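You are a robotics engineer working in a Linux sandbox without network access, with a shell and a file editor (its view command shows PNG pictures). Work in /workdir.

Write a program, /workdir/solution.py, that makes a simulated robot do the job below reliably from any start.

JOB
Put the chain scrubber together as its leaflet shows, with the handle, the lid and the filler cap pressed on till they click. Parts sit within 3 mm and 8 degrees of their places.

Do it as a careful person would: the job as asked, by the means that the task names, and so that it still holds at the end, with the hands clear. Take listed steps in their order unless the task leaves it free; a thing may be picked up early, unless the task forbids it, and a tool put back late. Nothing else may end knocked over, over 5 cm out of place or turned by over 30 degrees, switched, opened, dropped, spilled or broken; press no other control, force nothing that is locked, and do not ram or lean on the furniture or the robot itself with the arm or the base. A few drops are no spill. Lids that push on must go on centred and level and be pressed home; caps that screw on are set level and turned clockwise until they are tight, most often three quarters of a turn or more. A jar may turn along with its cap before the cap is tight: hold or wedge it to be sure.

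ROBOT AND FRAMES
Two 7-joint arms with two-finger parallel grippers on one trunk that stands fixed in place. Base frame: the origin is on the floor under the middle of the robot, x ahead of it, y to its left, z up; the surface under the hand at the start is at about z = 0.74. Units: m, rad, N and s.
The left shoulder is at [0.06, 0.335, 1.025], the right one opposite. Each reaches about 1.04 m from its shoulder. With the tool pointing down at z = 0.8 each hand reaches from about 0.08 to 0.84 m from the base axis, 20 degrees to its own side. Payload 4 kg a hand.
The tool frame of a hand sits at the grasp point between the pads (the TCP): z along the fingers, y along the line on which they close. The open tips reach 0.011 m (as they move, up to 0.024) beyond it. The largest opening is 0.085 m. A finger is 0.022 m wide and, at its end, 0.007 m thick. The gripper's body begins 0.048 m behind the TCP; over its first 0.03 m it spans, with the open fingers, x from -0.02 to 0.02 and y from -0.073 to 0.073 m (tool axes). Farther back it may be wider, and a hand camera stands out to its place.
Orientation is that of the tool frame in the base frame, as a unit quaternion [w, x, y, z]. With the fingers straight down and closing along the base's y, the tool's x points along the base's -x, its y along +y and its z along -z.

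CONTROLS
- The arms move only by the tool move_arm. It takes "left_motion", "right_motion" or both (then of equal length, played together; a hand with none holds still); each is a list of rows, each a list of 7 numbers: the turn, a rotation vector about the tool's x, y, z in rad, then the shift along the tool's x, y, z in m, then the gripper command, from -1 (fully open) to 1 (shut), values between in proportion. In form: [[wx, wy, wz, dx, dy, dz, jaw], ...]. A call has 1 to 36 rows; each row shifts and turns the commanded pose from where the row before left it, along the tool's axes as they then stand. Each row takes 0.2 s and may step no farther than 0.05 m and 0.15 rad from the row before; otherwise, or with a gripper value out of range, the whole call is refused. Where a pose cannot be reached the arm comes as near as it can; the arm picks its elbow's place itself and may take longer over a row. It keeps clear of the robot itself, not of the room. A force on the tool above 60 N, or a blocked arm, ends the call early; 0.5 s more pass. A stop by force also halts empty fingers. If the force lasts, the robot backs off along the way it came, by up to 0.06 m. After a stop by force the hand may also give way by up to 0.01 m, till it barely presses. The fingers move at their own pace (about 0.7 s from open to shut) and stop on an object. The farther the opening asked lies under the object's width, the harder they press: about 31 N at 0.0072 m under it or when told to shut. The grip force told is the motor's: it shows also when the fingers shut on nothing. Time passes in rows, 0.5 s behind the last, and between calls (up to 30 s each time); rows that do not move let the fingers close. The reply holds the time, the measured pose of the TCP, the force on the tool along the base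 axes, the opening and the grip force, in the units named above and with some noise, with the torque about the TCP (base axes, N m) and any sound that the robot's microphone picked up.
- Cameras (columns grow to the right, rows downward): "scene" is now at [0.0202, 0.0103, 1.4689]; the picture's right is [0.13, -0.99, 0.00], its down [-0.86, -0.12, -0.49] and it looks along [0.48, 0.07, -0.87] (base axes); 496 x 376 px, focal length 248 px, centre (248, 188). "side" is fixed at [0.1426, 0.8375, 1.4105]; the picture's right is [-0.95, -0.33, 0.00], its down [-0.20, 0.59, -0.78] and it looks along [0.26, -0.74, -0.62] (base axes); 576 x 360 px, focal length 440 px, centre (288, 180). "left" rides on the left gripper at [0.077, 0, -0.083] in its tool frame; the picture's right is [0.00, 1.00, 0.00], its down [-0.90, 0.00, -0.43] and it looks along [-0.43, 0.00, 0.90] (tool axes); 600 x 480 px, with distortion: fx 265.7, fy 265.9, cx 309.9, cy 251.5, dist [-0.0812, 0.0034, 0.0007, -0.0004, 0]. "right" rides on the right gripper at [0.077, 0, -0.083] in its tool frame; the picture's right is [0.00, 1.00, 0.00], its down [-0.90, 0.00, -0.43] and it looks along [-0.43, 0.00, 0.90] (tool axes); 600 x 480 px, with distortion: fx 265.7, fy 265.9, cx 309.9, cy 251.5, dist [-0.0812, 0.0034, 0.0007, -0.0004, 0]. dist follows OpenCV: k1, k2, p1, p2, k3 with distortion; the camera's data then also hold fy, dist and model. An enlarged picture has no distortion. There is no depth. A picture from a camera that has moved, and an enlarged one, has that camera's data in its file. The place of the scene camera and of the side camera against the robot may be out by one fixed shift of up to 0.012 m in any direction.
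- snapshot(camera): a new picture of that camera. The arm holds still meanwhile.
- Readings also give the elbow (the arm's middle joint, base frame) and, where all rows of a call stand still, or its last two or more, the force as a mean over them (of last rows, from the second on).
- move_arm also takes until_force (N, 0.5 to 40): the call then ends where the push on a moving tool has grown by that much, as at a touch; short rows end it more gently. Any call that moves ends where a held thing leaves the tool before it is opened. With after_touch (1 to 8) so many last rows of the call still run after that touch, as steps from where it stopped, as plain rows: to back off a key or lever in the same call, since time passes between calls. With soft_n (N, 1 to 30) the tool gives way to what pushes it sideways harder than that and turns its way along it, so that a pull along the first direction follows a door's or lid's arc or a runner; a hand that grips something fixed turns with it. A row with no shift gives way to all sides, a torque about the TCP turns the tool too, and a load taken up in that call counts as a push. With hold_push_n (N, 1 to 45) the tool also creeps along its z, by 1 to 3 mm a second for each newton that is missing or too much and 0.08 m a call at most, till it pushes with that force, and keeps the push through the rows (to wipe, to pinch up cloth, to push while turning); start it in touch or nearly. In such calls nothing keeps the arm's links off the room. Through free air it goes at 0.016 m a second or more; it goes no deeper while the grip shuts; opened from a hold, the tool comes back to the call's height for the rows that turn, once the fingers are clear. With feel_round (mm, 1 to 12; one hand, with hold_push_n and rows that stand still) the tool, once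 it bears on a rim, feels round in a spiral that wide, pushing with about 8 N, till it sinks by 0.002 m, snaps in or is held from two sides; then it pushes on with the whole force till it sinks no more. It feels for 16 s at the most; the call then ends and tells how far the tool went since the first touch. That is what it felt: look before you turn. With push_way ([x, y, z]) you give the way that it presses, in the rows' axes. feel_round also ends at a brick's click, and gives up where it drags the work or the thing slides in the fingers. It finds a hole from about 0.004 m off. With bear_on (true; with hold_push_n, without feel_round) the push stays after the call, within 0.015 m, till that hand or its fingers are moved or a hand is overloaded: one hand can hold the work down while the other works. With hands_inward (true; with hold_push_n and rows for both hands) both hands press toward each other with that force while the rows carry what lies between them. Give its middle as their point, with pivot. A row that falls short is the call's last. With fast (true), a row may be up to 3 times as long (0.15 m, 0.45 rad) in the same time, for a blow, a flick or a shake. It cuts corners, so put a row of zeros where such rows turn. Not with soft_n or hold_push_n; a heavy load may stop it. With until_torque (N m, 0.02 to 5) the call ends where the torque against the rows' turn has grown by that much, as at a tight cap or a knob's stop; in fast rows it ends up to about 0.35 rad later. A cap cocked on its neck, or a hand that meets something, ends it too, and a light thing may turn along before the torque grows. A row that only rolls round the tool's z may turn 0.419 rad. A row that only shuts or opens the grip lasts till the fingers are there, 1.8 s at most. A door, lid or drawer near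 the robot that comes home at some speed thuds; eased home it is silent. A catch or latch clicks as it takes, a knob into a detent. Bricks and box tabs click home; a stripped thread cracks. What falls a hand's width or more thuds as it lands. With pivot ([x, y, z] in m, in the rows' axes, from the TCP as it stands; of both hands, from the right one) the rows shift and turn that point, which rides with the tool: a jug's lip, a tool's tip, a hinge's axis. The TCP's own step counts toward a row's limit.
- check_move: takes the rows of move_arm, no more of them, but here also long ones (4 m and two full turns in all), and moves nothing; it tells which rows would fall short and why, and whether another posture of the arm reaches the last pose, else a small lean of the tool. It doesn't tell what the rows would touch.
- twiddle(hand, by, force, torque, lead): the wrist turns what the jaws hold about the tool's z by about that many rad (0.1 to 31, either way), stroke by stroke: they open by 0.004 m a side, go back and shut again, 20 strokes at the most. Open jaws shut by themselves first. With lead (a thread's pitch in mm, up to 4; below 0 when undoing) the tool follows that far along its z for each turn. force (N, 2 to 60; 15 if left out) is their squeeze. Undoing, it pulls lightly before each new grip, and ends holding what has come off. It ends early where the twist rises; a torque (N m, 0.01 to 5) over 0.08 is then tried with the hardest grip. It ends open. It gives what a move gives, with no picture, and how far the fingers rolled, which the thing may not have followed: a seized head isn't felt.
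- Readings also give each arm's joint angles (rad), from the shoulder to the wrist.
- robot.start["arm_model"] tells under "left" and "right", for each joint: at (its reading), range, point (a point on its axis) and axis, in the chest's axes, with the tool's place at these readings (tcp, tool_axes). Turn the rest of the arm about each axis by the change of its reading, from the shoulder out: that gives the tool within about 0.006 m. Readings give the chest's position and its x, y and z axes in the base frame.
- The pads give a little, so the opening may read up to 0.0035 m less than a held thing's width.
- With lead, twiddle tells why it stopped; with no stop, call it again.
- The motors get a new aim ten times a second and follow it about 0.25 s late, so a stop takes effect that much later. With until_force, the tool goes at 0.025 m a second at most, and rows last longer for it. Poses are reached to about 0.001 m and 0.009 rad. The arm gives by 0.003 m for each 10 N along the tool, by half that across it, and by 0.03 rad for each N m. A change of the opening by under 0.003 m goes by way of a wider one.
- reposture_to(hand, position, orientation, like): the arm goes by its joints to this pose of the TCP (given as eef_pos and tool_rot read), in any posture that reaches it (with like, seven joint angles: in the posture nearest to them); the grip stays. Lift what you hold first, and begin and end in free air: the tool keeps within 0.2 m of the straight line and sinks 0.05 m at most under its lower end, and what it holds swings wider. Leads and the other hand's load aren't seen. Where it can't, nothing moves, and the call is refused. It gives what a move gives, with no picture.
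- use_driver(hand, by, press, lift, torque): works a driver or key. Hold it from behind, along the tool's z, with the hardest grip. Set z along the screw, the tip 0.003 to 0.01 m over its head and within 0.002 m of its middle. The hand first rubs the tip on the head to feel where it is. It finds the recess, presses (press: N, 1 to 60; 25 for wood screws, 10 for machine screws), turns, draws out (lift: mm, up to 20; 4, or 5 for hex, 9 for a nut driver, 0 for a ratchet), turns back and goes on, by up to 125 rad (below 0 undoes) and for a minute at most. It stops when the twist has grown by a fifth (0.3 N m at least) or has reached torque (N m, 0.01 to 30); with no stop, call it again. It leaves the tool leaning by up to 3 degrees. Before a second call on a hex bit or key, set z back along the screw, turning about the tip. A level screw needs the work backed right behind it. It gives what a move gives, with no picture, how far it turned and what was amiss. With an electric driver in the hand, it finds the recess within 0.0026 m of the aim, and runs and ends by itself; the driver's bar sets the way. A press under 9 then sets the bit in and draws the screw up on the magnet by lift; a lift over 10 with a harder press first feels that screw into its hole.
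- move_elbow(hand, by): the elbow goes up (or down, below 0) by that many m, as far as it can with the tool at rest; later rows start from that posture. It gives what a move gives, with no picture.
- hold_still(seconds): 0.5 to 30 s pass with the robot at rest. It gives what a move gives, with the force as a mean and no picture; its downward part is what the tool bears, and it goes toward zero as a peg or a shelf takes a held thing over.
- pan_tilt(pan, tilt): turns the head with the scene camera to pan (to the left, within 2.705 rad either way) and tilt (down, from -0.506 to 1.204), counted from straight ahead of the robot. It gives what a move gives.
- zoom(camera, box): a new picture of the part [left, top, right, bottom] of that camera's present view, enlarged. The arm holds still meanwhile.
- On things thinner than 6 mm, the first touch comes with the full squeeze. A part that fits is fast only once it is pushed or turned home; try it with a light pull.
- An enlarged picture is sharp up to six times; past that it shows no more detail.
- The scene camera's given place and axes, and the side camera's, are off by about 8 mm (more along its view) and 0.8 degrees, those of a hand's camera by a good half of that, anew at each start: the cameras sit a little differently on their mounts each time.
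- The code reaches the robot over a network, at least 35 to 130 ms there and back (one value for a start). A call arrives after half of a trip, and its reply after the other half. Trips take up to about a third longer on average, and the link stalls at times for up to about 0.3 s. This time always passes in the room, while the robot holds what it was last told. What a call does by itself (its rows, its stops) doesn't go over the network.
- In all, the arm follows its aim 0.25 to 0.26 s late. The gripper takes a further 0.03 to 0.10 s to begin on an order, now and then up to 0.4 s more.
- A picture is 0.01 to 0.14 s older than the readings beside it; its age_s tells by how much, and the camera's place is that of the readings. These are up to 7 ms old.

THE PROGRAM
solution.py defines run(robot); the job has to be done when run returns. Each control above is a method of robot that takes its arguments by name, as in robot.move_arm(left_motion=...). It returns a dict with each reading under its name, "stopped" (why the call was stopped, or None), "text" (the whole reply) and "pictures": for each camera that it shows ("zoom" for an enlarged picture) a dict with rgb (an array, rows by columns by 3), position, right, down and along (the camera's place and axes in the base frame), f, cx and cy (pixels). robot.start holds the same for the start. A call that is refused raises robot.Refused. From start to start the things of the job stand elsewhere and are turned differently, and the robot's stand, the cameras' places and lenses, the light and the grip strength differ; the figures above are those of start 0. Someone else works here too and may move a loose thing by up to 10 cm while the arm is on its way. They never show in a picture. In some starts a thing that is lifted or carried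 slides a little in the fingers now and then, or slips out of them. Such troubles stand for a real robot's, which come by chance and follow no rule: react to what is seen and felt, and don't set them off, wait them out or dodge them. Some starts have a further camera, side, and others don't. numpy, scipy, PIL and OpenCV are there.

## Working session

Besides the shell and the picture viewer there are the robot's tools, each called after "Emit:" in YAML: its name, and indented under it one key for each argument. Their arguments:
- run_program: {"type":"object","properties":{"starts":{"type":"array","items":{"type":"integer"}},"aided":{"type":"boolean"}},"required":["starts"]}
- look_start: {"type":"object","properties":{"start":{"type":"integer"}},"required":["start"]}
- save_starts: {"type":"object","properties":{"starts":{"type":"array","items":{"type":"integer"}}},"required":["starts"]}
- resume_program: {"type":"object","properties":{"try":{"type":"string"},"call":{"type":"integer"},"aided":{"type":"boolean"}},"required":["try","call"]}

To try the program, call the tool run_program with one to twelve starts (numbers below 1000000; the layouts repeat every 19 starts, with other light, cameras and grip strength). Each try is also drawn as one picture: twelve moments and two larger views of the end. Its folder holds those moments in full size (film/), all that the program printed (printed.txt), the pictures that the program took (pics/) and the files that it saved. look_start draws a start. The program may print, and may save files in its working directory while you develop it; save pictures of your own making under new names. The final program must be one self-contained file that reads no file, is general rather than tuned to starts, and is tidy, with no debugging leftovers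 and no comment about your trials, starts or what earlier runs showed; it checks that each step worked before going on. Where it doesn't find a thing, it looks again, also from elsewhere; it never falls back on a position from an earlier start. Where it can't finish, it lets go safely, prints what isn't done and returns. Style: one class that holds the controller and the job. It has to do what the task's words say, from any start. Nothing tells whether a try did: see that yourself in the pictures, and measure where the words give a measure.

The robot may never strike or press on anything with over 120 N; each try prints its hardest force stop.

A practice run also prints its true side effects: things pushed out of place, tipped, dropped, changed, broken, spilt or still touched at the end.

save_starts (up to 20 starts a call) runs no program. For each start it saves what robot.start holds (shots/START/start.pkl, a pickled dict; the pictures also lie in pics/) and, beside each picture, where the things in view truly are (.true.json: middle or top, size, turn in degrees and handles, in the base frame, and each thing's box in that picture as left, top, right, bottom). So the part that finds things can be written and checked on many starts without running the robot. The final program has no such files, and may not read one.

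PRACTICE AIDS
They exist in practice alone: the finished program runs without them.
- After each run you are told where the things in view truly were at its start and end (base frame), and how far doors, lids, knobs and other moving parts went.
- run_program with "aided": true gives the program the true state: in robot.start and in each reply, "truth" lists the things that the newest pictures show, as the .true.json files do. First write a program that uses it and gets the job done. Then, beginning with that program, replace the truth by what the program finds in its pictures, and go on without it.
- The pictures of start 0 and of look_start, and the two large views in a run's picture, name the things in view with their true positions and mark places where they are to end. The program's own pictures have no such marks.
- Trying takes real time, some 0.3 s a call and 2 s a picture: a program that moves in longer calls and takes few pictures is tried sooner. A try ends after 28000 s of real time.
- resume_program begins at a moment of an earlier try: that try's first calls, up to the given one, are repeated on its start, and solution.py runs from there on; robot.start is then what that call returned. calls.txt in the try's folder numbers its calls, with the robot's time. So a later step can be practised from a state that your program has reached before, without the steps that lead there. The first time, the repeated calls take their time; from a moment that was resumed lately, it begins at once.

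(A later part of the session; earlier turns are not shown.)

```bash
cd /workdir && sed -n 1000,1290p solution.py
```

```text
        view.table = table_colour(view, middle_of(points)[:2], (0.12, 0.12))
        return view

    def look_down(self, points, turn=0):
        """Brings the handier hand over some points, turned from its easiest pose, and looks around them."""
        over = tool_down((*middle_of(points)[:2], max(points[:, 2].max() + 0.06, TABLE_Z + 0.13)), 0)
        hand = min(HANDS, key=lambda side: abs(posture(side, over).reach - 0.48) + 0.05 * (side in self.parked))
        self.make_room_for(hand)
        self.opening[hand] = FULL_GAP
        self.hover(hand, tool_down(over[:3, 3], bearing(hand, over) + np.pi + turn) @ pose((0.02, 0, 0)))
        return self.look_around(hand, points)

    def overview(self):
        """Parks the hands, finds the leaflets and returns a detailed view of the table from the head."""
        for hand in HANDS:
            self.park(hand)
        picture = self.call("snapshot", camera="scene")["pictures"]["scene"]
        T = camera_pose(picture) @ self.mount["scene"]
        spots = itertools.product((0.31, 0.54), (-0.3, 0.05, 0.4), [TABLE_Z])
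        view = mosaic([make_view(self.zoom("scene", T, [spot], 0.2), T) for spot in spots])
        view.carrier, view.wide = camera_pose(picture), make_view(picture, T)
        view.table = table_colour(view, (0.4, 0.1), (0.1, 0.35))
        self.find_boards(view)
        return view

    def sweep(self):
        """Yields views from the hands all over the table, beginning where a hand last worked."""
        spots = [pose((x, y, 0)) for x in (0.31, 0.48) for y in np.arange(-0.4, 0.6, 0.18)]
        for spot in sorted([self.last_place, *spots], key=lambda T: apart(T, self.last_place)):
            yield self.look_down(box((-30, 30), (-30, 30), (0, 20)) + (*spot[:2, 3], TABLE_Z))

    def find_boards(self, view):
        self.boards = find_leaflets(view.wide)
        view.covers = [apply(board, LEAFLET) for board in self.boards]

    def assembly(self):
        return [thing for thing in self.things if thing is self.body or thing.seat is not None]

    def view_for(self, name, view):
        """The view in which to seek a kind of thing; for a loose part, the assembly is one more cover."""
        if "body" in name:
            return view
        pieces = [piece for thing in self.assembly() for piece in placed(thing.T, KINDS[thing.name].solid)]
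        return SimpleNamespace(**{**vars(view), "covers": view.covers + pieces})

    def sightings(self, view, name):
        """Where a kind of thing seems to lie loose on the table, the likeliest place first."""
        def loose(seen):
            in_body = "body" not in name and (abs((inv(self.body.T) @ seen.T)[:2, 3]) < (0.078, 0.026)).all()
            printed = any(x > 0.01 and abs(y) < 0.2 for x, y in ((inv(T) @ seen.T)[:2, 3] for T in self.boards))
            return seen.T[0, 3] > 0.19 and not in_body and not printed

        found = list(filter(loose, find(self.view_for(name, view), name)))
        for seen in found:
            misses = sum(part_of(name) == part and apart(seen.T, T) < 0.015 for part, T in self.mistaken)
            remoteness = max(norm(seen.T[:2, 3] - (0.4, 0.05)) - 0.5, 0)
            seen.score -= 0.2 * misses + remoteness
        return sorted(found, key=lambda seen: -seen.score)

    def take_stock(self, view):
        """Renews the list of loose things from a view of the whole table."""
        self.things = self.assembly()
        wanted = [step.name for step in STEPS[len(self.things) - 1:]] + ["stand", "tray"]
        for name in dict.fromkeys(wanted):
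            self.things += self.sightings(view, name)[:wanted.count(name)]

    def set_pose(self, thing, T):
        thing.T = T
        for other in self.things:
            if other.seat is not None:
                other.T = self.body.T @ other.seat

    def name_body(self):
        closed = any(thing.name == "lid" and thing.seat is not None for thing in self.things)
        self.body.name = "closed body" if closed else "body"

    def follow_body(self):
        """Notes where the body is if it has been moved, and returns the view of the table that shows it."""
        view = self.overview()
        self.name_body()
        near = [seen.T for seen in self.sightings(view, self.body.name) if apart(seen.T, self.body.T) < 0.13]
        if near and apart(near[0], self.body.T) > 0.004:
            self.set_pose(self.body, nearest_alike(near[0], self.body.T, np.pi))
        return view

    def sight(self, hand, thing):
        """Finds a thing again within a hand's breadth of its last known place, and returns whether it is there."""
        view = self.look_around(hand, corners_of(thing))
        seen = [seen for seen in self.sightings(view, thing.name) if apart(seen.T, thing.T) < 0.13]
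        if not seen:
            self.mistaken.append((part_of(thing.name), thing.T))
            return False
        best = max(seen, key=lambda item: item.score - 4 * apart(item.T, thing.T))
        self.set_pose(thing, nearest_alike(best.T, thing.T, min(KINDS[thing.name].period, np.pi)))
        return True

    def inspect(self, thing):
        """Looks at a part from three sides to tell how it lies, and returns whether it is there."""
        def merit(option):
            return likelihood(views, KINDS[option[1]], option[0])

        corners, names = corners_of(thing), ways_to_lie(thing.name)
        views = [self.view_for(thing.name, self.look_down(corners, turn)) for turn in (-2, 0, 2)]
        guesses = [thing] + [seen for view in views for name in names for seen in find(view, name)
                             if apart(seen.T, thing.T) < 0.03]
        fits = [(fit(views, KINDS[guess.name], T, freedom_of(KINDS[guess.name], 0.005, 0.1, 0.003), 0.004), guess.name)
                for guess in guesses for T in easily_confused(KINDS[guess.name], guess.T)]
        level = max(map(merit, fits))
        if level < 0.75:
            tilted = [(fit_tilted(views, KINDS[name], middle_of(corners)), name) for name in names]
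            fits += [option for option in tilted if merit(option) > level + 0.12]
        found, name = max(fits, key=merit)
        if found.quality * min(share_in_sight(views, KINDS[name], found.T) / 0.7, 1) < 0.55:
            self.mistaken.append((part_of(name), thing.T))
            return False
        thing.name, thing.T = name, found.T
        return True

    def seek(self, part):
        """Finds a part however it lies, first where the head camera suggests and then with the hands' cameras."""
        whole, visited = self.follow_body(), []
        self.take_stock(whole)
        for view in itertools.chain([whole], self.sweep()):
            found = [seen for name in ways_to_lie(part) for seen in self.sightings(view, name)]
            taken = [thing.T for thing in self.things if thing.name in HANDLING and thing.name != part]
            for seen in found:
                seen.score += 0.25 * is_new(seen, whole, self.first_view)
                seen.score -= 0.3 * any(apart(seen.T, T) < 0.012 for T in taken)
            for seen in sorted(found, key=lambda item: -item.score):
                if seen.score > 0.55 and all(apart(seen.T, T) > 0.02 for T in visited):
                    visited.append(seen.T)
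                    if self.inspect(seen):
                        self.things = [seen] + [thing for thing in self.things if thing.seat is not None
                                                or thing.name != part or apart(thing.T, seen.T) > 0.04]
                        return seen
        raise LookupError(f"the {part} is nowhere to be seen")

    def measure(self, hand, thing, search=0.003):
        """Measures a thing that is about where it is thought to be, and returns whether it was there."""
        view, model = self.view_for(thing.name, self.look(hand, corners_of(thing), 3 * search)), KINDS[thing.name]
        found = fit([view], model, thing.T, freedom_of(model, search, 0.1), search)
        if found.quality > 0.5:
            self.set_pose(thing, found.T)
        return found.quality > 0.5

    def holds(self, hand):
        return bool(self.held) and self.gap(hand) > self.opening[hand] + 0.003

    def measure_held(self, hand):
        """Measures how far the held part has slid in the fingers, and returns whether it still sits straight."""
        thing = self.held
        if not self.holds(hand):
            raise RuntimeError(f"the {thing.name} has slipped out")
        thing.T = self.tool(hand) @ thing.in_hand
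        view = self.look(hand, corners_of(thing), 0.01)
        view.covers = view.covers[:2]
        level = pose(view.carrier[:3, 3], (0, 0, heading(view.carrier)))
        offset = inv(level) @ view.carrier @ thing.in_hand
        model = reframed(KINDS[thing.name], offset, keys=np.zeros_like(KINDS[thing.name].keys))
        fits = [fit([view], model, raised(level, -slide), (0, 0.001, 0.002, 0, 0, 0), 0.001)
                for slide in np.arange(-0.002, 0.015, 0.002)]
        found = max(fits, key=lambda item: item.quality - 15 * abs((item.T - level)[2, 3]))
        found.T = found.T @ offset
        if found.quality > 0.5:
            thing.in_hand = inv(view.carrier) @ found.T
        return found.quality > 0.42

    def calibrate(self, hand):
        """Finds how the camera really sits on a hand, by looking at the body from several sides."""
        model, sightings, agreement = KINDS["body"], [], 0
        self.mount[hand] = self.given_mount[hand]
        way = np.sign(SIDE[hand] * self.joints(hand)[6]) or 1
        self.make_room_for(hand)
        for turn, height, aside in ((-2, 0.19, 0), (-1, 0.115, 0), (0, 0.17, 0.05), (1, 0.115, 0), (2, 0.14, -0.05)):
            yaw = bearing(hand, self.body.T) + np.pi + way * turn
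            self.hover(hand, tool_down((*self.body.T[:2, 3], TABLE_Z + height), yaw) @ pose((0, aside, 0)))
            if not sightings:
                self.sight(hand, self.body)
            view = self.look(hand, corners_of(self.body), 0.012)
            found, flipped = (fit([view], model, self.body.T @ at(yaw=flip), (0.005, 0.005, 0.005, 0.01, 0.01, 0.02),
                                  0.006 if len(sightings) > 1 else 0.014) for flip in (0, np.pi))
            if found.quality < 0.55:
                raise RuntimeError("the body was lost from sight")
            agreement += found.quality - flipped.quality
            sightings.append((view, found))
            self.mount[hand], self.body.T = solve_mount(sightings, self.given_mount[hand], self.body.T, 0.1)
        if agreement < 0:
            self.body.T = self.body.T @ at(yaw=np.pi)

    def prepare(self):
        """Finds the body, calibrates all cameras on it and takes stock of the parts."""
        self.call("pan_tilt", pan=0.25, tilt=1.05)
        for hand in sorted(set(HANDS) - self.parked):
            x, _, z = self.aim[hand][:3, 3]
            self.go(hand, shifted(self.aim[hand], (min(0.4 - x, -0.01), 0, max(TABLE_Z + 0.29 - z, 0))))
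        views = itertools.chain([self.overview()], self.sweep())
        self.body = next((seen for view in views for seen in self.sightings(view, "body") if seen.score > 0.35), None)
        if not self.body:
            raise LookupError("the body is nowhere to be seen")
        self.things = [self.body]
        for hand in HANDS:
            self.calibrate(hand)
        view = self.overview()
        for seen in self.sightings(view, "body")[:1]:
            found = fit([view], KINDS["body"], nearest_alike(seen.T, self.body.T, np.pi), [0.02] * 5 + [0.05], 0.005)
            self.mount["scene"] = solve_mount([(view, found)], np.eye(4), self.body.T, 0)[0]
            view.T = view.wide.T = view.carrier @ self.mount["scene"]
        self.find_boards(view)
        self.take_stock(view)
        self.first_view = view
        places = [thing.T[:2, 3] for thing in self.things if thing.name in HANDLING]
        pairs = itertools.combinations_with_replacement(places, 2)
        self.open_spots = [np.r_[(one + other) / 2, TABLE_Z] for one, other in pairs]

    # ------------------------------------------------------------ the job

    def ways_in(self, step):
        """The ways to hold a part that suit its seat."""
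        how, obstacles = step.how, self.obstacles(but=self.things)
        beside_wall = abs(step.seat[1, 3]) > 0.023
        for roll, lean in itertools.product(like_turns(min(KINDS[step.name].period, np.pi)), (0, -0.23, 0.23)):
            grasp = leaning(how.tool @ at(yaw=roll), how.width, lean)
            if not (lean and beside_wall and grasp[1, 2] * step.seat[1, 3] > 0):
                yield SimpleNamespace(grasp=grasp, width=how.width, outcome=step.name, cost=8 * bool(lean),
                                      frame=np.eye(4), goals=[(self.body.T @ step.seat, 0)], obstacles=obstacles)

    def goals_aside(self, name, obstacles):
        """Poses on the roomiest spots of the table, each with a cost if a part would be cramped or stuck there."""
        spots = []
        for spot in sorted(self.open_spots, key=lambda spot: -clearance(spot + [(0, 0, 0), (0, 0, 0.06)], obstacles)):
            if len(spots) < 6 and all(norm(spot - other) > 0.06 for other in spots):
                spots.append(spot)
        shell, onward = surface_points(KINDS[name].solid), [way for way in regrips(name) if way.outcome != name]
        for spot, yaw in itertools.product(spots, like_turns(0)):
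            T = raised(pose(spot, (0, 0, yaw)), -shell[:, 2].min())
            next_costs = (awkwardness(hand, T @ at(yaw=turn) @ way.grasp, way.width + self.FINGER_ROOM, obstacles)
                          for way in onward for hand in HANDS for turn in like_turns(KINDS[name].period))
            stuck = bool(onward) and all(cost > 10 for cost in next_costs)
            used = sum(apart(T, other) < 0.03 for other in self.used_spots)
            yield T, 40 * stuck + 8 * used + (max(0.04 - clearance(apply(T, shell), obstacles), 0) / 0.004) ** 2

    def ways_aside(self, thing):
        """The ways to move a part into the open."""
        obstacles, ways = self.obstacles(but=[thing]), list(regrips(thing.name))
        goals = {name: list(self.goals_aside(name, obstacles)) for name in {way.outcome for way in ways}}
        for way in ways:
            way.goals, way.obstacles = goals[way.outcome], obstacles
        return ways

    def plan(self, thing, ways):
        """Chooses a hand, a way to hold the part, its goal, and of the part's like poses the one that suits them."""
        obstacles, options = self.obstacles(but=[thing]), []
        for hand, way in itertools.product(HANDS, ways):
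            gap, hold = way.width + self.FINGER_ROOM, inv(way.frame) @ way.grasp
            put_costs = [toll + awkwardness(hand, goal @ hold, gap, way.obstacles) for goal, toll in way.goals]
            put_cost, goal = min(put_costs), way.goals[np.argmin(put_costs)][0]
            for turn in like_turns(KINDS[thing.name].period):
                T = thing.T @ at(yaw=turn)
                tool = T @ way.grasp
                spin = abs(posture(hand, goal @ hold).twist - posture(hand, tool).twist)
                failures = sum(hand == side and abs(tool - other).max() < 0.05 for side, other in self.failed_grasps)
                sight_line = np.linspace(T[:3, 3], (backed(tool, 0.032) @ self.mount[hand])[:3, 3], 12)[2:]
                cost = (way.cost + put_cost + awkwardness(hand, tool, gap, obstacles) + 0.3 * spin + 60 * failures
                        + 0.7 * (hand in self.parked) + 15 * (clearance(sight_line, obstacles) < 0.008))
                options.append(SimpleNamespace(cost=cost, hand=hand, way=way, T=T, goal=goal))
        return min(options, key=lambda option: option.cost)

    def approach(self, thing, ways):
        """Brings a hand close to a part, following the part if it has been moved, and returns the plan."""
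        righted = KINDS[thing.name].righted
        for attempt in range(4):
            plan = self.plan(thing, ways)
            if attempt and plan.cost >= IMPOSSIBLE:
                raise RuntimeError(f"the {thing.name} has been moved to where the hand has no room")
            hand, grasp, thing.T = plan.hand, plan.way.grasp, plan.T
            self.make_room_for(hand)
            self.opening[hand] = FULL_GAP
            self.failed_grasps.append((hand, thing.T @ grasp))
            self.hover(hand, backed(thing.T @ grasp, 0.09))
            if self.measure(hand, thing, 0.005):
                self.opening[hand] = plan.way.width + 2 * self.FINGER_ROOM
                self.go(hand, backed(thing.T @ grasp, 0.032), until_force=8)
                if self.measure(hand, thing):
                    return plan
            elif self.sight(hand, thing) and self.inspect(thing) and KINDS[thing.name].righted == righted:
                self.failed_grasps.pop()
            else:
                break
        raise RuntimeError(f"the {thing.name} could not be measured")

    def take_hold(self, hand, target, width):
```

```bash
cd /workdir && sed -n 1290,1560p solution.py
```

```text
    def take_hold(self, hand, target, width):
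        """Brings the fingers down round something of the given width and shuts them on it."""
        self.opening[hand] = width + self.FINGER_ROOM
        self.go(hand, backed(target, 0.026), until_force=8)
        touched = self.creep(hand, backed(target, 0.004), 5, 0.004) or self.creep(hand, target, 5)
        if touched and norm((self.tool(hand) - target)[:3, 3]) > 0.005:
            raise RuntimeError("the fingers met something on their way down")
        self.grip(hand, width + 0.003)
        self.grip(hand, width - 0.008)
        if abs(self.gap(hand) - width) > 0.003:
            raise RuntimeError("the fingers have not shut on the part")

    def fetch(self, thing, ways):
        """Picks a part up in one of the ways, and keeps the plan; a grasp counts as failed until it has worked."""
        thing.plan = self.approach(thing, list(ways))
        hand, way = thing.plan.hand, thing.plan.way
        self.take_hold(hand, thing.T @ way.grasp, way.width)
        self.failed_grasps.pop()
        miss = inv(self.tool(hand)) @ thing.T @ way.grasp
        thing.in_hand = shifted(inv(way.grasp) @ way.frame, miss[:3, 3] * (1, 0, 1))
        self.held, thing.name, thing.origin = thing, way.outcome, thing.T @ way.frame
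        self.go(hand, raised(self.aim[hand], 0.06), stride=0.015)
        self.measure_held(hand)

    def release(self, hand):
        self.grip(hand, min(self.gap(hand) + 0.006, FULL_GAP))
        self.held = None
        self.follow(hand, line(self.aim[hand], backed(self.aim[hand], 0.03), stride=0.01))

    def set_down(self, hand, T):
        """Lowers the held part at a pose until it rests, and lets go of it."""
        target = T @ inv(self.held.in_hand)
        self.held.T = T
        self.travel(hand, raised(target, 0.03))
        if not self.creep(hand, raised(target, 0.003), 3, 0.003):
            self.creep(hand, raised(target, -0.003), 2.5, 0.001)
        self.release(hand)

    def rearrange(self, thing):
        """Moves a part into the open, a quarter turn nearer to upright, or else slides the body away from it."""
        ways, hull, shell = self.ways_aside(thing), ConvexHull(corners_of(thing)).equations, self.shell()
        cramped = self.plan(thing, ways).cost >= IMPOSSIBLE
        if not (cramped and self.slide_body(lambda T: clearance(apply(T, shell), [hull]) - 0.03)):
            self.fetch(thing, ways)
            self.used_spots.append(thing.plan.goal)
            self.set_down(thing.plan.hand, thing.plan.goal)
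        if not self.inspect(thing):
            raise RuntimeError(f"the {thing.name} has not stayed where it was left")

    def easiest(self, hands, poses):
        """Of some hands and some tool poses in the body's frame, the pair that is easiest to get to."""
        obstacles = self.obstacles(but=self.assembly())

        def cost(option):
            hand, T = option[0], self.body.T @ option[1]
            spin = abs(posture(hand, T).twist - posture(hand, self.aim[hand]).twist)
            effort = spin + 10 * apart(T, self.aim[hand]) + 10 * (hand in self.parked)
            return awkwardness(hand, T, FULL_GAP, obstacles) + effort

        return min(itertools.product(hands, poses), key=cost)

    def measure_body(self, hand, vantage):
        """Measures the body from a tool pose that is given in the body's frame, following it if it was moved."""
        self.make_room_for(hand)
        self.name_body()
        if not self.held:
            self.opening[hand] = FULL_GAP
        for _ in range(3):
            self.hover(hand, self.body.T @ vantage)
            # A lid that was let go over the body may not have stayed on it.
            for name in dict.fromkeys((self.body.name, "body")):
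                self.body.name = name
                if self.measure(hand, self.body):
                    return
            self.name_body()
            self.hover(hand, raised(self.aim[hand], 0.1))
            if not self.sight(hand, self.body):
                self.follow_body()
        raise RuntimeError("the body could not be measured")

    def shell(self):
        """Points all over the assembly, in the body's frame."""
        return np.vstack([apply(inv(self.body.T) @ thing.T, surface_points(KINDS[thing.name].solid))
                          for thing in self.assembly() if thing is self.body or thing.name == "handle"])

    def roomier_place(self, room_at):
        """A pose to which the body can be slid and at which the function room_at finds more room."""
        here, shell, obstacles = self.body.T, self.shell(), self.obstacles(but=self.assembly())
        footprint = bounding_box(BODY[0][0])
        known_table = np.vstack([*self.open_spots, apply(here, footprint)])
        low, high = known_table.min(0) - 0.01, known_table.max(0) + 0.01

        def merit(T):
            rooms = [clearance(apply(other, shell), obstacles) for other in (here, *line(here, T, stride=0.02))]
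            on_table = ((apply(T, footprint) > low) & (apply(T, footprint) < high)).all()
            room = min(room_at(T), 0.025) + 0.2 * min(rooms[-1], 0.04)
            return on_table and min(rooms) >= min(rooms[0], 0.012), room - 0.001 * len(rooms)

        shifts = itertools.product(np.linspace(-0.08, 0.08, 9), np.linspace(-0.08, 0.08, 9), [0])
        return max((shifted(here @ at(yaw=yaw), by) for by in shifts for yaw in (0, -0.4, 0.4, -0.8, 0.8)), key=merit)

    def slide_body(self, room_at):
        """Slides the body along the table if the function room_at finds too little room, and returns whether it did."""
        if room_at(self.body.T) > 0.01:
            return False
        grips = [at(x, 0, 56, roll) @ FINGERS_DOWN for x in (-40, 40) for roll in like_turns(np.pi)]
        hand, grip = self.easiest(HANDS, grips)
        self.measure_body(hand, raised(grip, 0.095))
        place = self.roomier_place(room_at)
        if room_at(place) < room_at(self.body.T) + 0.002:
            return False
        self.take_hold(hand, self.body.T @ grip, 0.046 if self.body.name == "body" else HANDLING["lid"].width)
        hold = inv(self.body.T) @ self.aim[hand]
        self.follow(hand, line(self.aim[hand], raised(place @ hold, 0.001), stride=0.008))
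        self.release(hand)
        self.set_pose(self.body, place)
        self.measure_body(hand, raised(grip, 0.095))
        return True

    def clear_site(self, step):
        """Makes room for the step's part, which juts out from the body."""
        to_be_fitted = [thing for thing in self.things if part_of(thing.name) == step.name]
        obstacles = self.obstacles(but=self.assembly() + to_be_fitted)
        part = apply(step.seat, surface_points(KINDS[step.name].solid))
        for _ in range(3):
            if not self.slide_body(lambda T: clearance(apply(T, part), obstacles)):
                break

    def pick_up(self, step):
        """Finds the step's part, rights it or moves it into the open if need be, picks it up and returns it."""
        thing = next((thing for thing in self.things if thing.name == step.name and thing.seat is None), None)
        # Only views from the side tell the handle's ends apart, or show that a mishap has knocked a part over.
        doubtful = step.name == "handle" or self.disturbed
        if not thing or step.name in self.disturbed or (doubtful and not self.inspect(thing)):
            thing = self.seek(step.name)
        for moves in range(6):
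            if not KINDS[thing.name].righted and (moves or self.plan(thing, self.ways_in(step)).cost < IMPOSSIBLE):
                self.fetch(thing, self.ways_in(step))
                return thing
            self.rearrange(thing)
        raise RuntimeError(f"the {step.name} does not stay upright")

    def take_out(self, thing, step):
        """Puts a part that has lodged above its seat back on the table, with the grasp that brought it."""
        hand, way = thing.plan.hand, thing.plan.way
        grip = raised(step.seat @ way.grasp, max(thing.excess, step.how.drop))
        thing.in_hand, thing.excess = inv(way.grasp), 0
        self.measure_body(hand, raised(grip, 0.07))
        self.take_hold(hand, self.body.T @ grip, way.width + 0.002)
        self.go(hand, raised(self.aim[hand], 0.04), stride=0.008)
        self.held, thing.seat = thing, None
        self.set_down(hand, thing.origin)

    def is_caught(self, hand, low_enough):
        """Whether a part that has met something is still held, has not clicked and has further to go."""
        return self.holds(hand) and not self.clicked and self.height_over(hand, low_enough) > 0

    def lead_in(self, thing, step):
        """Lowers the held part into its guides, feeling for them and measuring anew whenever it catches."""
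        hand, how = thing.plan.hand, step.how
        over_seat = raised(step.seat @ inv(thing.in_hand), max(0.09 - step.seat[2, 3], 0.035))
        # The lid would hide the body, so that is measured from the side.
        vantages = [raised(over_seat, 0.025) @ pose((0, aside, 0)) for aside in (-0.09, 0.09)]
        vantage = over_seat if thing.name != "lid" else self.easiest([hand], vantages)[1]
        for _ in range(3):
            self.measure_body(hand, vantage)
            if not self.measure_held(hand):
                raise RuntimeError(f"the {thing.name} has turned in the fingers")
            target = self.body.T @ step.seat @ inv(thing.in_hand)
            slide = (target - self.body.T @ step.seat @ thing.plan.way.grasp)[2, 3]
            lowest, sidle = (how.drop or -0.003) - slide, how.sidle * self.body.T[:3, 0]
            mouth, end = shifted(raised(target, how.entry), sidle), shifted(raised(target, lowest), -sidle)
            self.go(hand, raised(mouth, 0.02))
            touched = any(self.creep(hand, T) for T in (raised(mouth, 0.01), raised(mouth, 0.003), end))
            low_enough = raised(target, max(lowest + 0.0015, 0.004))
            if touched and self.is_caught(hand, low_enough) and self.height_over(hand, mouth) < 0.008:
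                self.feel_in(hand)
            if not (touched and self.is_caught(hand, low_enough)):
                if self.height_over(hand, end) < -0.002:
                    self.go(hand, raised(self.aim[hand], -self.height_over(hand, end)), stride=0.004)
                return
            self.go(hand, raised(mouth, 0.02), stride=0.008)
        raise RuntimeError(f"the {thing.name} does not go in")

    def put_in(self, thing, step):
        """Puts the held part in its seat and lets go of it."""
        hand = thing.plan.hand
        self.clicked = False
        try:
            self.lead_in(thing, step)
        except RuntimeError:
            # A part that slips out right over its seat may have fallen into it.
            over_seat = apart(self.tool(hand) @ thing.in_hand, self.body.T @ step.seat) < 0.006
            if not self.clicked and (self.holds(hand) or not over_seat):
                raise
        if self.holds(hand) and not step.how.drop and not self.clicked:
            self.creep(hand, raised(self.aim[hand], -0.015), 20)
        thing.seat, thing.T, thing.excess = step.seat, self.body.T @ step.seat, 0
        self.release(hand)

    def press_home(self, thing, step):
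        """Presses on a part with shut fingers until it stands at its height and, if it has a catch, has clicked."""
        hand, press = self.easiest(HANDS, [step.press @ at(yaw=roll) for roll in like_turns(np.pi)])
        for force, along in ((25, 0), (38, 0), (30, 55), (30, -55), (38, 0)) if step.how.click else ((8, 0), (8, 0)):
            self.measure_body(hand, raised(press, self.TRAVEL_Z - TABLE_Z - press[2, 3]))
            target = self.body.T @ at(along if step.name == "lid" else 0) @ press
            self.grip(hand, 0)
            self.go(hand, raised(target, step.how.entry + 0.018))
            touched = self.creep(hand, raised(target, 0.004), 3, 0.004) or self.creep(hand, raised(target, -0.006), 3)
            if touched and (thing.excess > self.SEATED_WITHIN or (step.how.click and not self.clicked)):
                self.creep(hand, raised(self.aim[hand], -0.025), force)
            thing.excess = self.height_over(hand, target)
            self.go(hand, raised(self.aim[hand], 0.03), stride=0.015)
            if not touched or thing.excess < -1.5 * self.SEATED_WITHIN:
                self.things = [other for other in self.things if other is not thing]
                raise RuntimeError(f"the {step.name} is not in its seat")
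            if abs(thing.excess) < self.SEATED_WITHIN and (self.clicked or not step.how.click):
                return
        raise RuntimeError(f"the {step.name} does not go home")

    def install(self, step):
        """Does a step of the leaflet, or what an earlier attempt has left of it."""
        thing = next((thing for thing in self.things if thing.seat is step.seat), None)
        if thing and thing.excess > self.SEATED_WITHIN:
            self.take_out(thing, step)
        if not thing or thing.seat is None:
            if step.name == "handle":
                self.clear_site(step)
            thing = self.pick_up(step)
            self.put_in(thing, step)
        self.press_home(thing, step)

    def let_go(self):
        """Sets a part that is still held back where it was taken from, and takes the hands away."""
        for hand in sorted(set(HANDS) - self.parked):
            self.last_place = self.tool(hand)
            if self.holds(hand):
                self.park(hand)
                self.set_down(hand, self.held.origin)
            else:
                self.release(hand)
            self.park(hand)

    def persist(self, part, action):
        """Tries an action several times, letting go after each failure, and returns whether it worked."""
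        for attempt in range(5):
            try:
                if attempt:
                    self.let_go()
                action()
                return True
            except (RuntimeError, ValueError, cv2.error, self.robot.Refused) as trouble:
                print(f"Trouble: {trouble}.")
                self.disturbed.add(part)
            except LookupError as loss:
                print(f"Giving up: {loss}.")
                break
        return False

    def run(self):
        jobs = [("body", self.prepare)] + [(step.name, functools.partial(self.install, step)) for step in STEPS]
        while jobs and self.persist(*jobs[0]):
            jobs.pop(0)
        self.persist(None, self.let_go)
        print(f"Not done: {', '.join(part for part, _ in jobs)}." if jobs else "The chain scrubber is assembled.")


def run(robot):
    Assembler(robot).run()
```

```bash
cd /workdir; echo ----; cat mk.sh; echo ----; cat mkfinal.sh; echo ----; cat dev.py; echo; ls src; cat brief.sh tr.sh show.sh
```

```text
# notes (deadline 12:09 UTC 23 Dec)
Leaflet order: 1 body; 2 wiper pad (yellow, end compartment); 3 two side brushes on pins; 4 two brush wheels (slots); 5 guide roller (end slot);
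6 magnet into side pocket; 7 handle into opposite socket (click); 8 lid (click; hole near the middle); 9 filler cap into lid hole (click)
mont.py out ncols scale files... makes a montage. shots/0..18 = saved starts with truth.
----
cd /workdir; cat src/[a-d]*.py src/z_dev.py $1 > solution.py && python3 -c "import solution"
----
cd /workdir; cat src/[a-d]*.py | grep -v '^ *self\.\(note\|noted\|trace\)(' > solution.py && python3 -c "import solution" && awk 'length>120{print FILENAME": "FNR" long"}' solution.py; wc -l solution.py
----
import glob, pickle, json, sys
from PIL import Image
for _f in sorted(glob.glob('/workdir/src/[a-c]*.py')): exec(compile(open(_f).read(),_f,'exec'))
np.set_printoptions(suppress=True,linewidth=200)
def loadlog(run):
    L={}
    for l in pickle.load(open(run+'/log.pkl','rb')):
        l['cam']['rgb']=np.array(Image.open(f"{run}/{l['name']}.png").convert('RGB')); L[l['name']]=l
    return L
def draw(view,shape,T,hidden=(),im=None,col=(0,255,0)):
    if im is None: im=np.clip(view.rgb,0,255).astype(np.uint8).copy()
    P,N,_=outline(SimpleNamespace(**{**vars(view),"covers":hidden}),shape,T)
    for u in project(view,apply(T,P)): cv2.circle(im,(int(round(u[0]*8)),int(round(u[1]*8))),5,col,-1,cv2.LINE_AA,3)
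    return im
def tile(ims,n,out,sc=1):
    ims=[cv2.resize(i,None,fx=sc,fy=sc,interpolation=cv2.INTER_AREA) for i in ims]
    h=max(i.shape[0] for i in ims);w=max(i.shape[1] for i in ims); W=np.zeros((h*((len(ims)+n-1)//n),w*n,3),np.uint8)
    for k,i in enumerate(ims): W[k//n*h:k//n*h+i.shape[0],k%n*w:k%n*w+i.shape[1]]=i
    Image.fromarray(W).save(out)

NAMES={'scrubber body':'body','scrubber lid':'lid','scrap tray':'tray','brush stand':'stand','wiper pad':'pad','brush wheel':'wheel','guide roller':'roller','scrubber handle':'handle','swarf magnet':'magnet','filler cap':'cap','side brush':'brush','leaflet':'leaflet'}
def report(name,S,truth):
    ts=[t for t in truth if NAMES.get(t['name'])==name]; o=[]
    for s in S:
        if not ts: o.append(f'?{s.score:.2f}'); continue
        t=min(ts,key=lambda t:norm(s.T[:2,3]-t['centre'][:2])); d=(s.T[:2,3]-t['centre'][:2])*1e3; per=np.degrees(KINDS[name].period)
        dy=(np.degrees(heading(s.T))-t['yaw']+per/2)%per-per/2 if per else 0
        o.append(f"{'FALSE' if norm(d)>30 else ''}[{s.score:.2f} {d[0]:.0f},{d[1]:.0f},{dy:.0f}d]")
    return name+' '+' '.join(o)+(' MISSING' if len(S)<len(ts) else '')

def loadrun(run):
    L={}
    for l in pickle.load(open(run+'/log.pkl','rb')):
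        l=SimpleNamespace(**l); l.run=run; L[l.name]=l
    return L
def getview(l):
    v=SimpleNamespace(**l.view); v.rgb=cv2.GaussianBlur(np.asarray(Image.open(f"{l.run}/{l.name}.png").convert('RGB'),np.float32),(0,0),1.0); return v
def bright(v,g=0.6): return (255*(np.clip(v.rgb,0,255)/255)**g).astype(np.uint8)

def fulltruth(start):
    out=[]
    for f in sorted(glob.glob(f'/workdir/shots/{start%19}/pics/*.true.json')):
        for t in json.load(open(f))['things']:
            if not any(u['name']==t['name'] and norm(np.subtract(u['centre'],t['centre']))<0.005 for u in out): out.append(t)
    return out
def surveys():
    for run in sorted(glob.glob('/workdir/runs/008_*'))+sorted(glob.glob('/workdir/runs/012_*')):
        s=int(run.split('start')[1])
        if '008' in run: V={k:make_view(l['cam'],camera_pose(l['cam'])) for k,l in loadlog(run).items()}
        else: V={k:getview(l) for k,l in loadrun(run).items()}
        yield s,V['wide'],mosaic([V[f't{i}'] for i in range(6)]),fulltruth(s)
def true_pose(t):
    n = NAMES[t['name']]; P = np.vstack(KINDS[n].solid); mid = (P.min(0) + P.max(0)) / 2
    if n == 'stand': mid[2] = 0.0145
    return pose(t['centre'], (0, 0, np.radians(t['yaw']))) @ pose(-mid)
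AREA=np.array(list(itertools.product(np.arange(0.3,0.5,0.01),np.arange(-0.25,0.45,0.01),[TABLE_Z])))
def distance(T, other): return norm(T[:3, 3] - other[:3, 3])

a_geom.py
b_vision.py
c_detect.py
d_job.py
z_dev.py
grep -v " measure \| held \| calib \|HEARD\|FORCE\|gripped\|lowered False\|REPOST\| next \| stock \|rearrange" runs/$1/trace.txt | sed 's/ stock .*/ stock/; s/ F \[.*//' | sed "s# d\[[^]]*\]##" | cut -c1-130 | awk -v a=${2:-0} '$1>=a' | uniq -f1 | tr '\n' ';' | sed 's/  */ /g; s/;\([0-9]* \(Trouble\|Giving\)\)/\n\1/g'; echo
awk -v a=$2 -v b=$3 '$1>=a && $1<=b' runs/$1/trace.txt | grep -v "REPOST\|FEEL\|next\|bears again" | sed 's/q3,6,7.*//; s/; the commanded.*//; s/  */ /g' | cut -c1-150
# show.sh run pattern : trace lines from 'plan <pattern>' to the next other plan
awk -v p="plan $2" '/ plan /{on=index($0,p)>0} on' runs/$1/trace.txt | cut -c1-150
```

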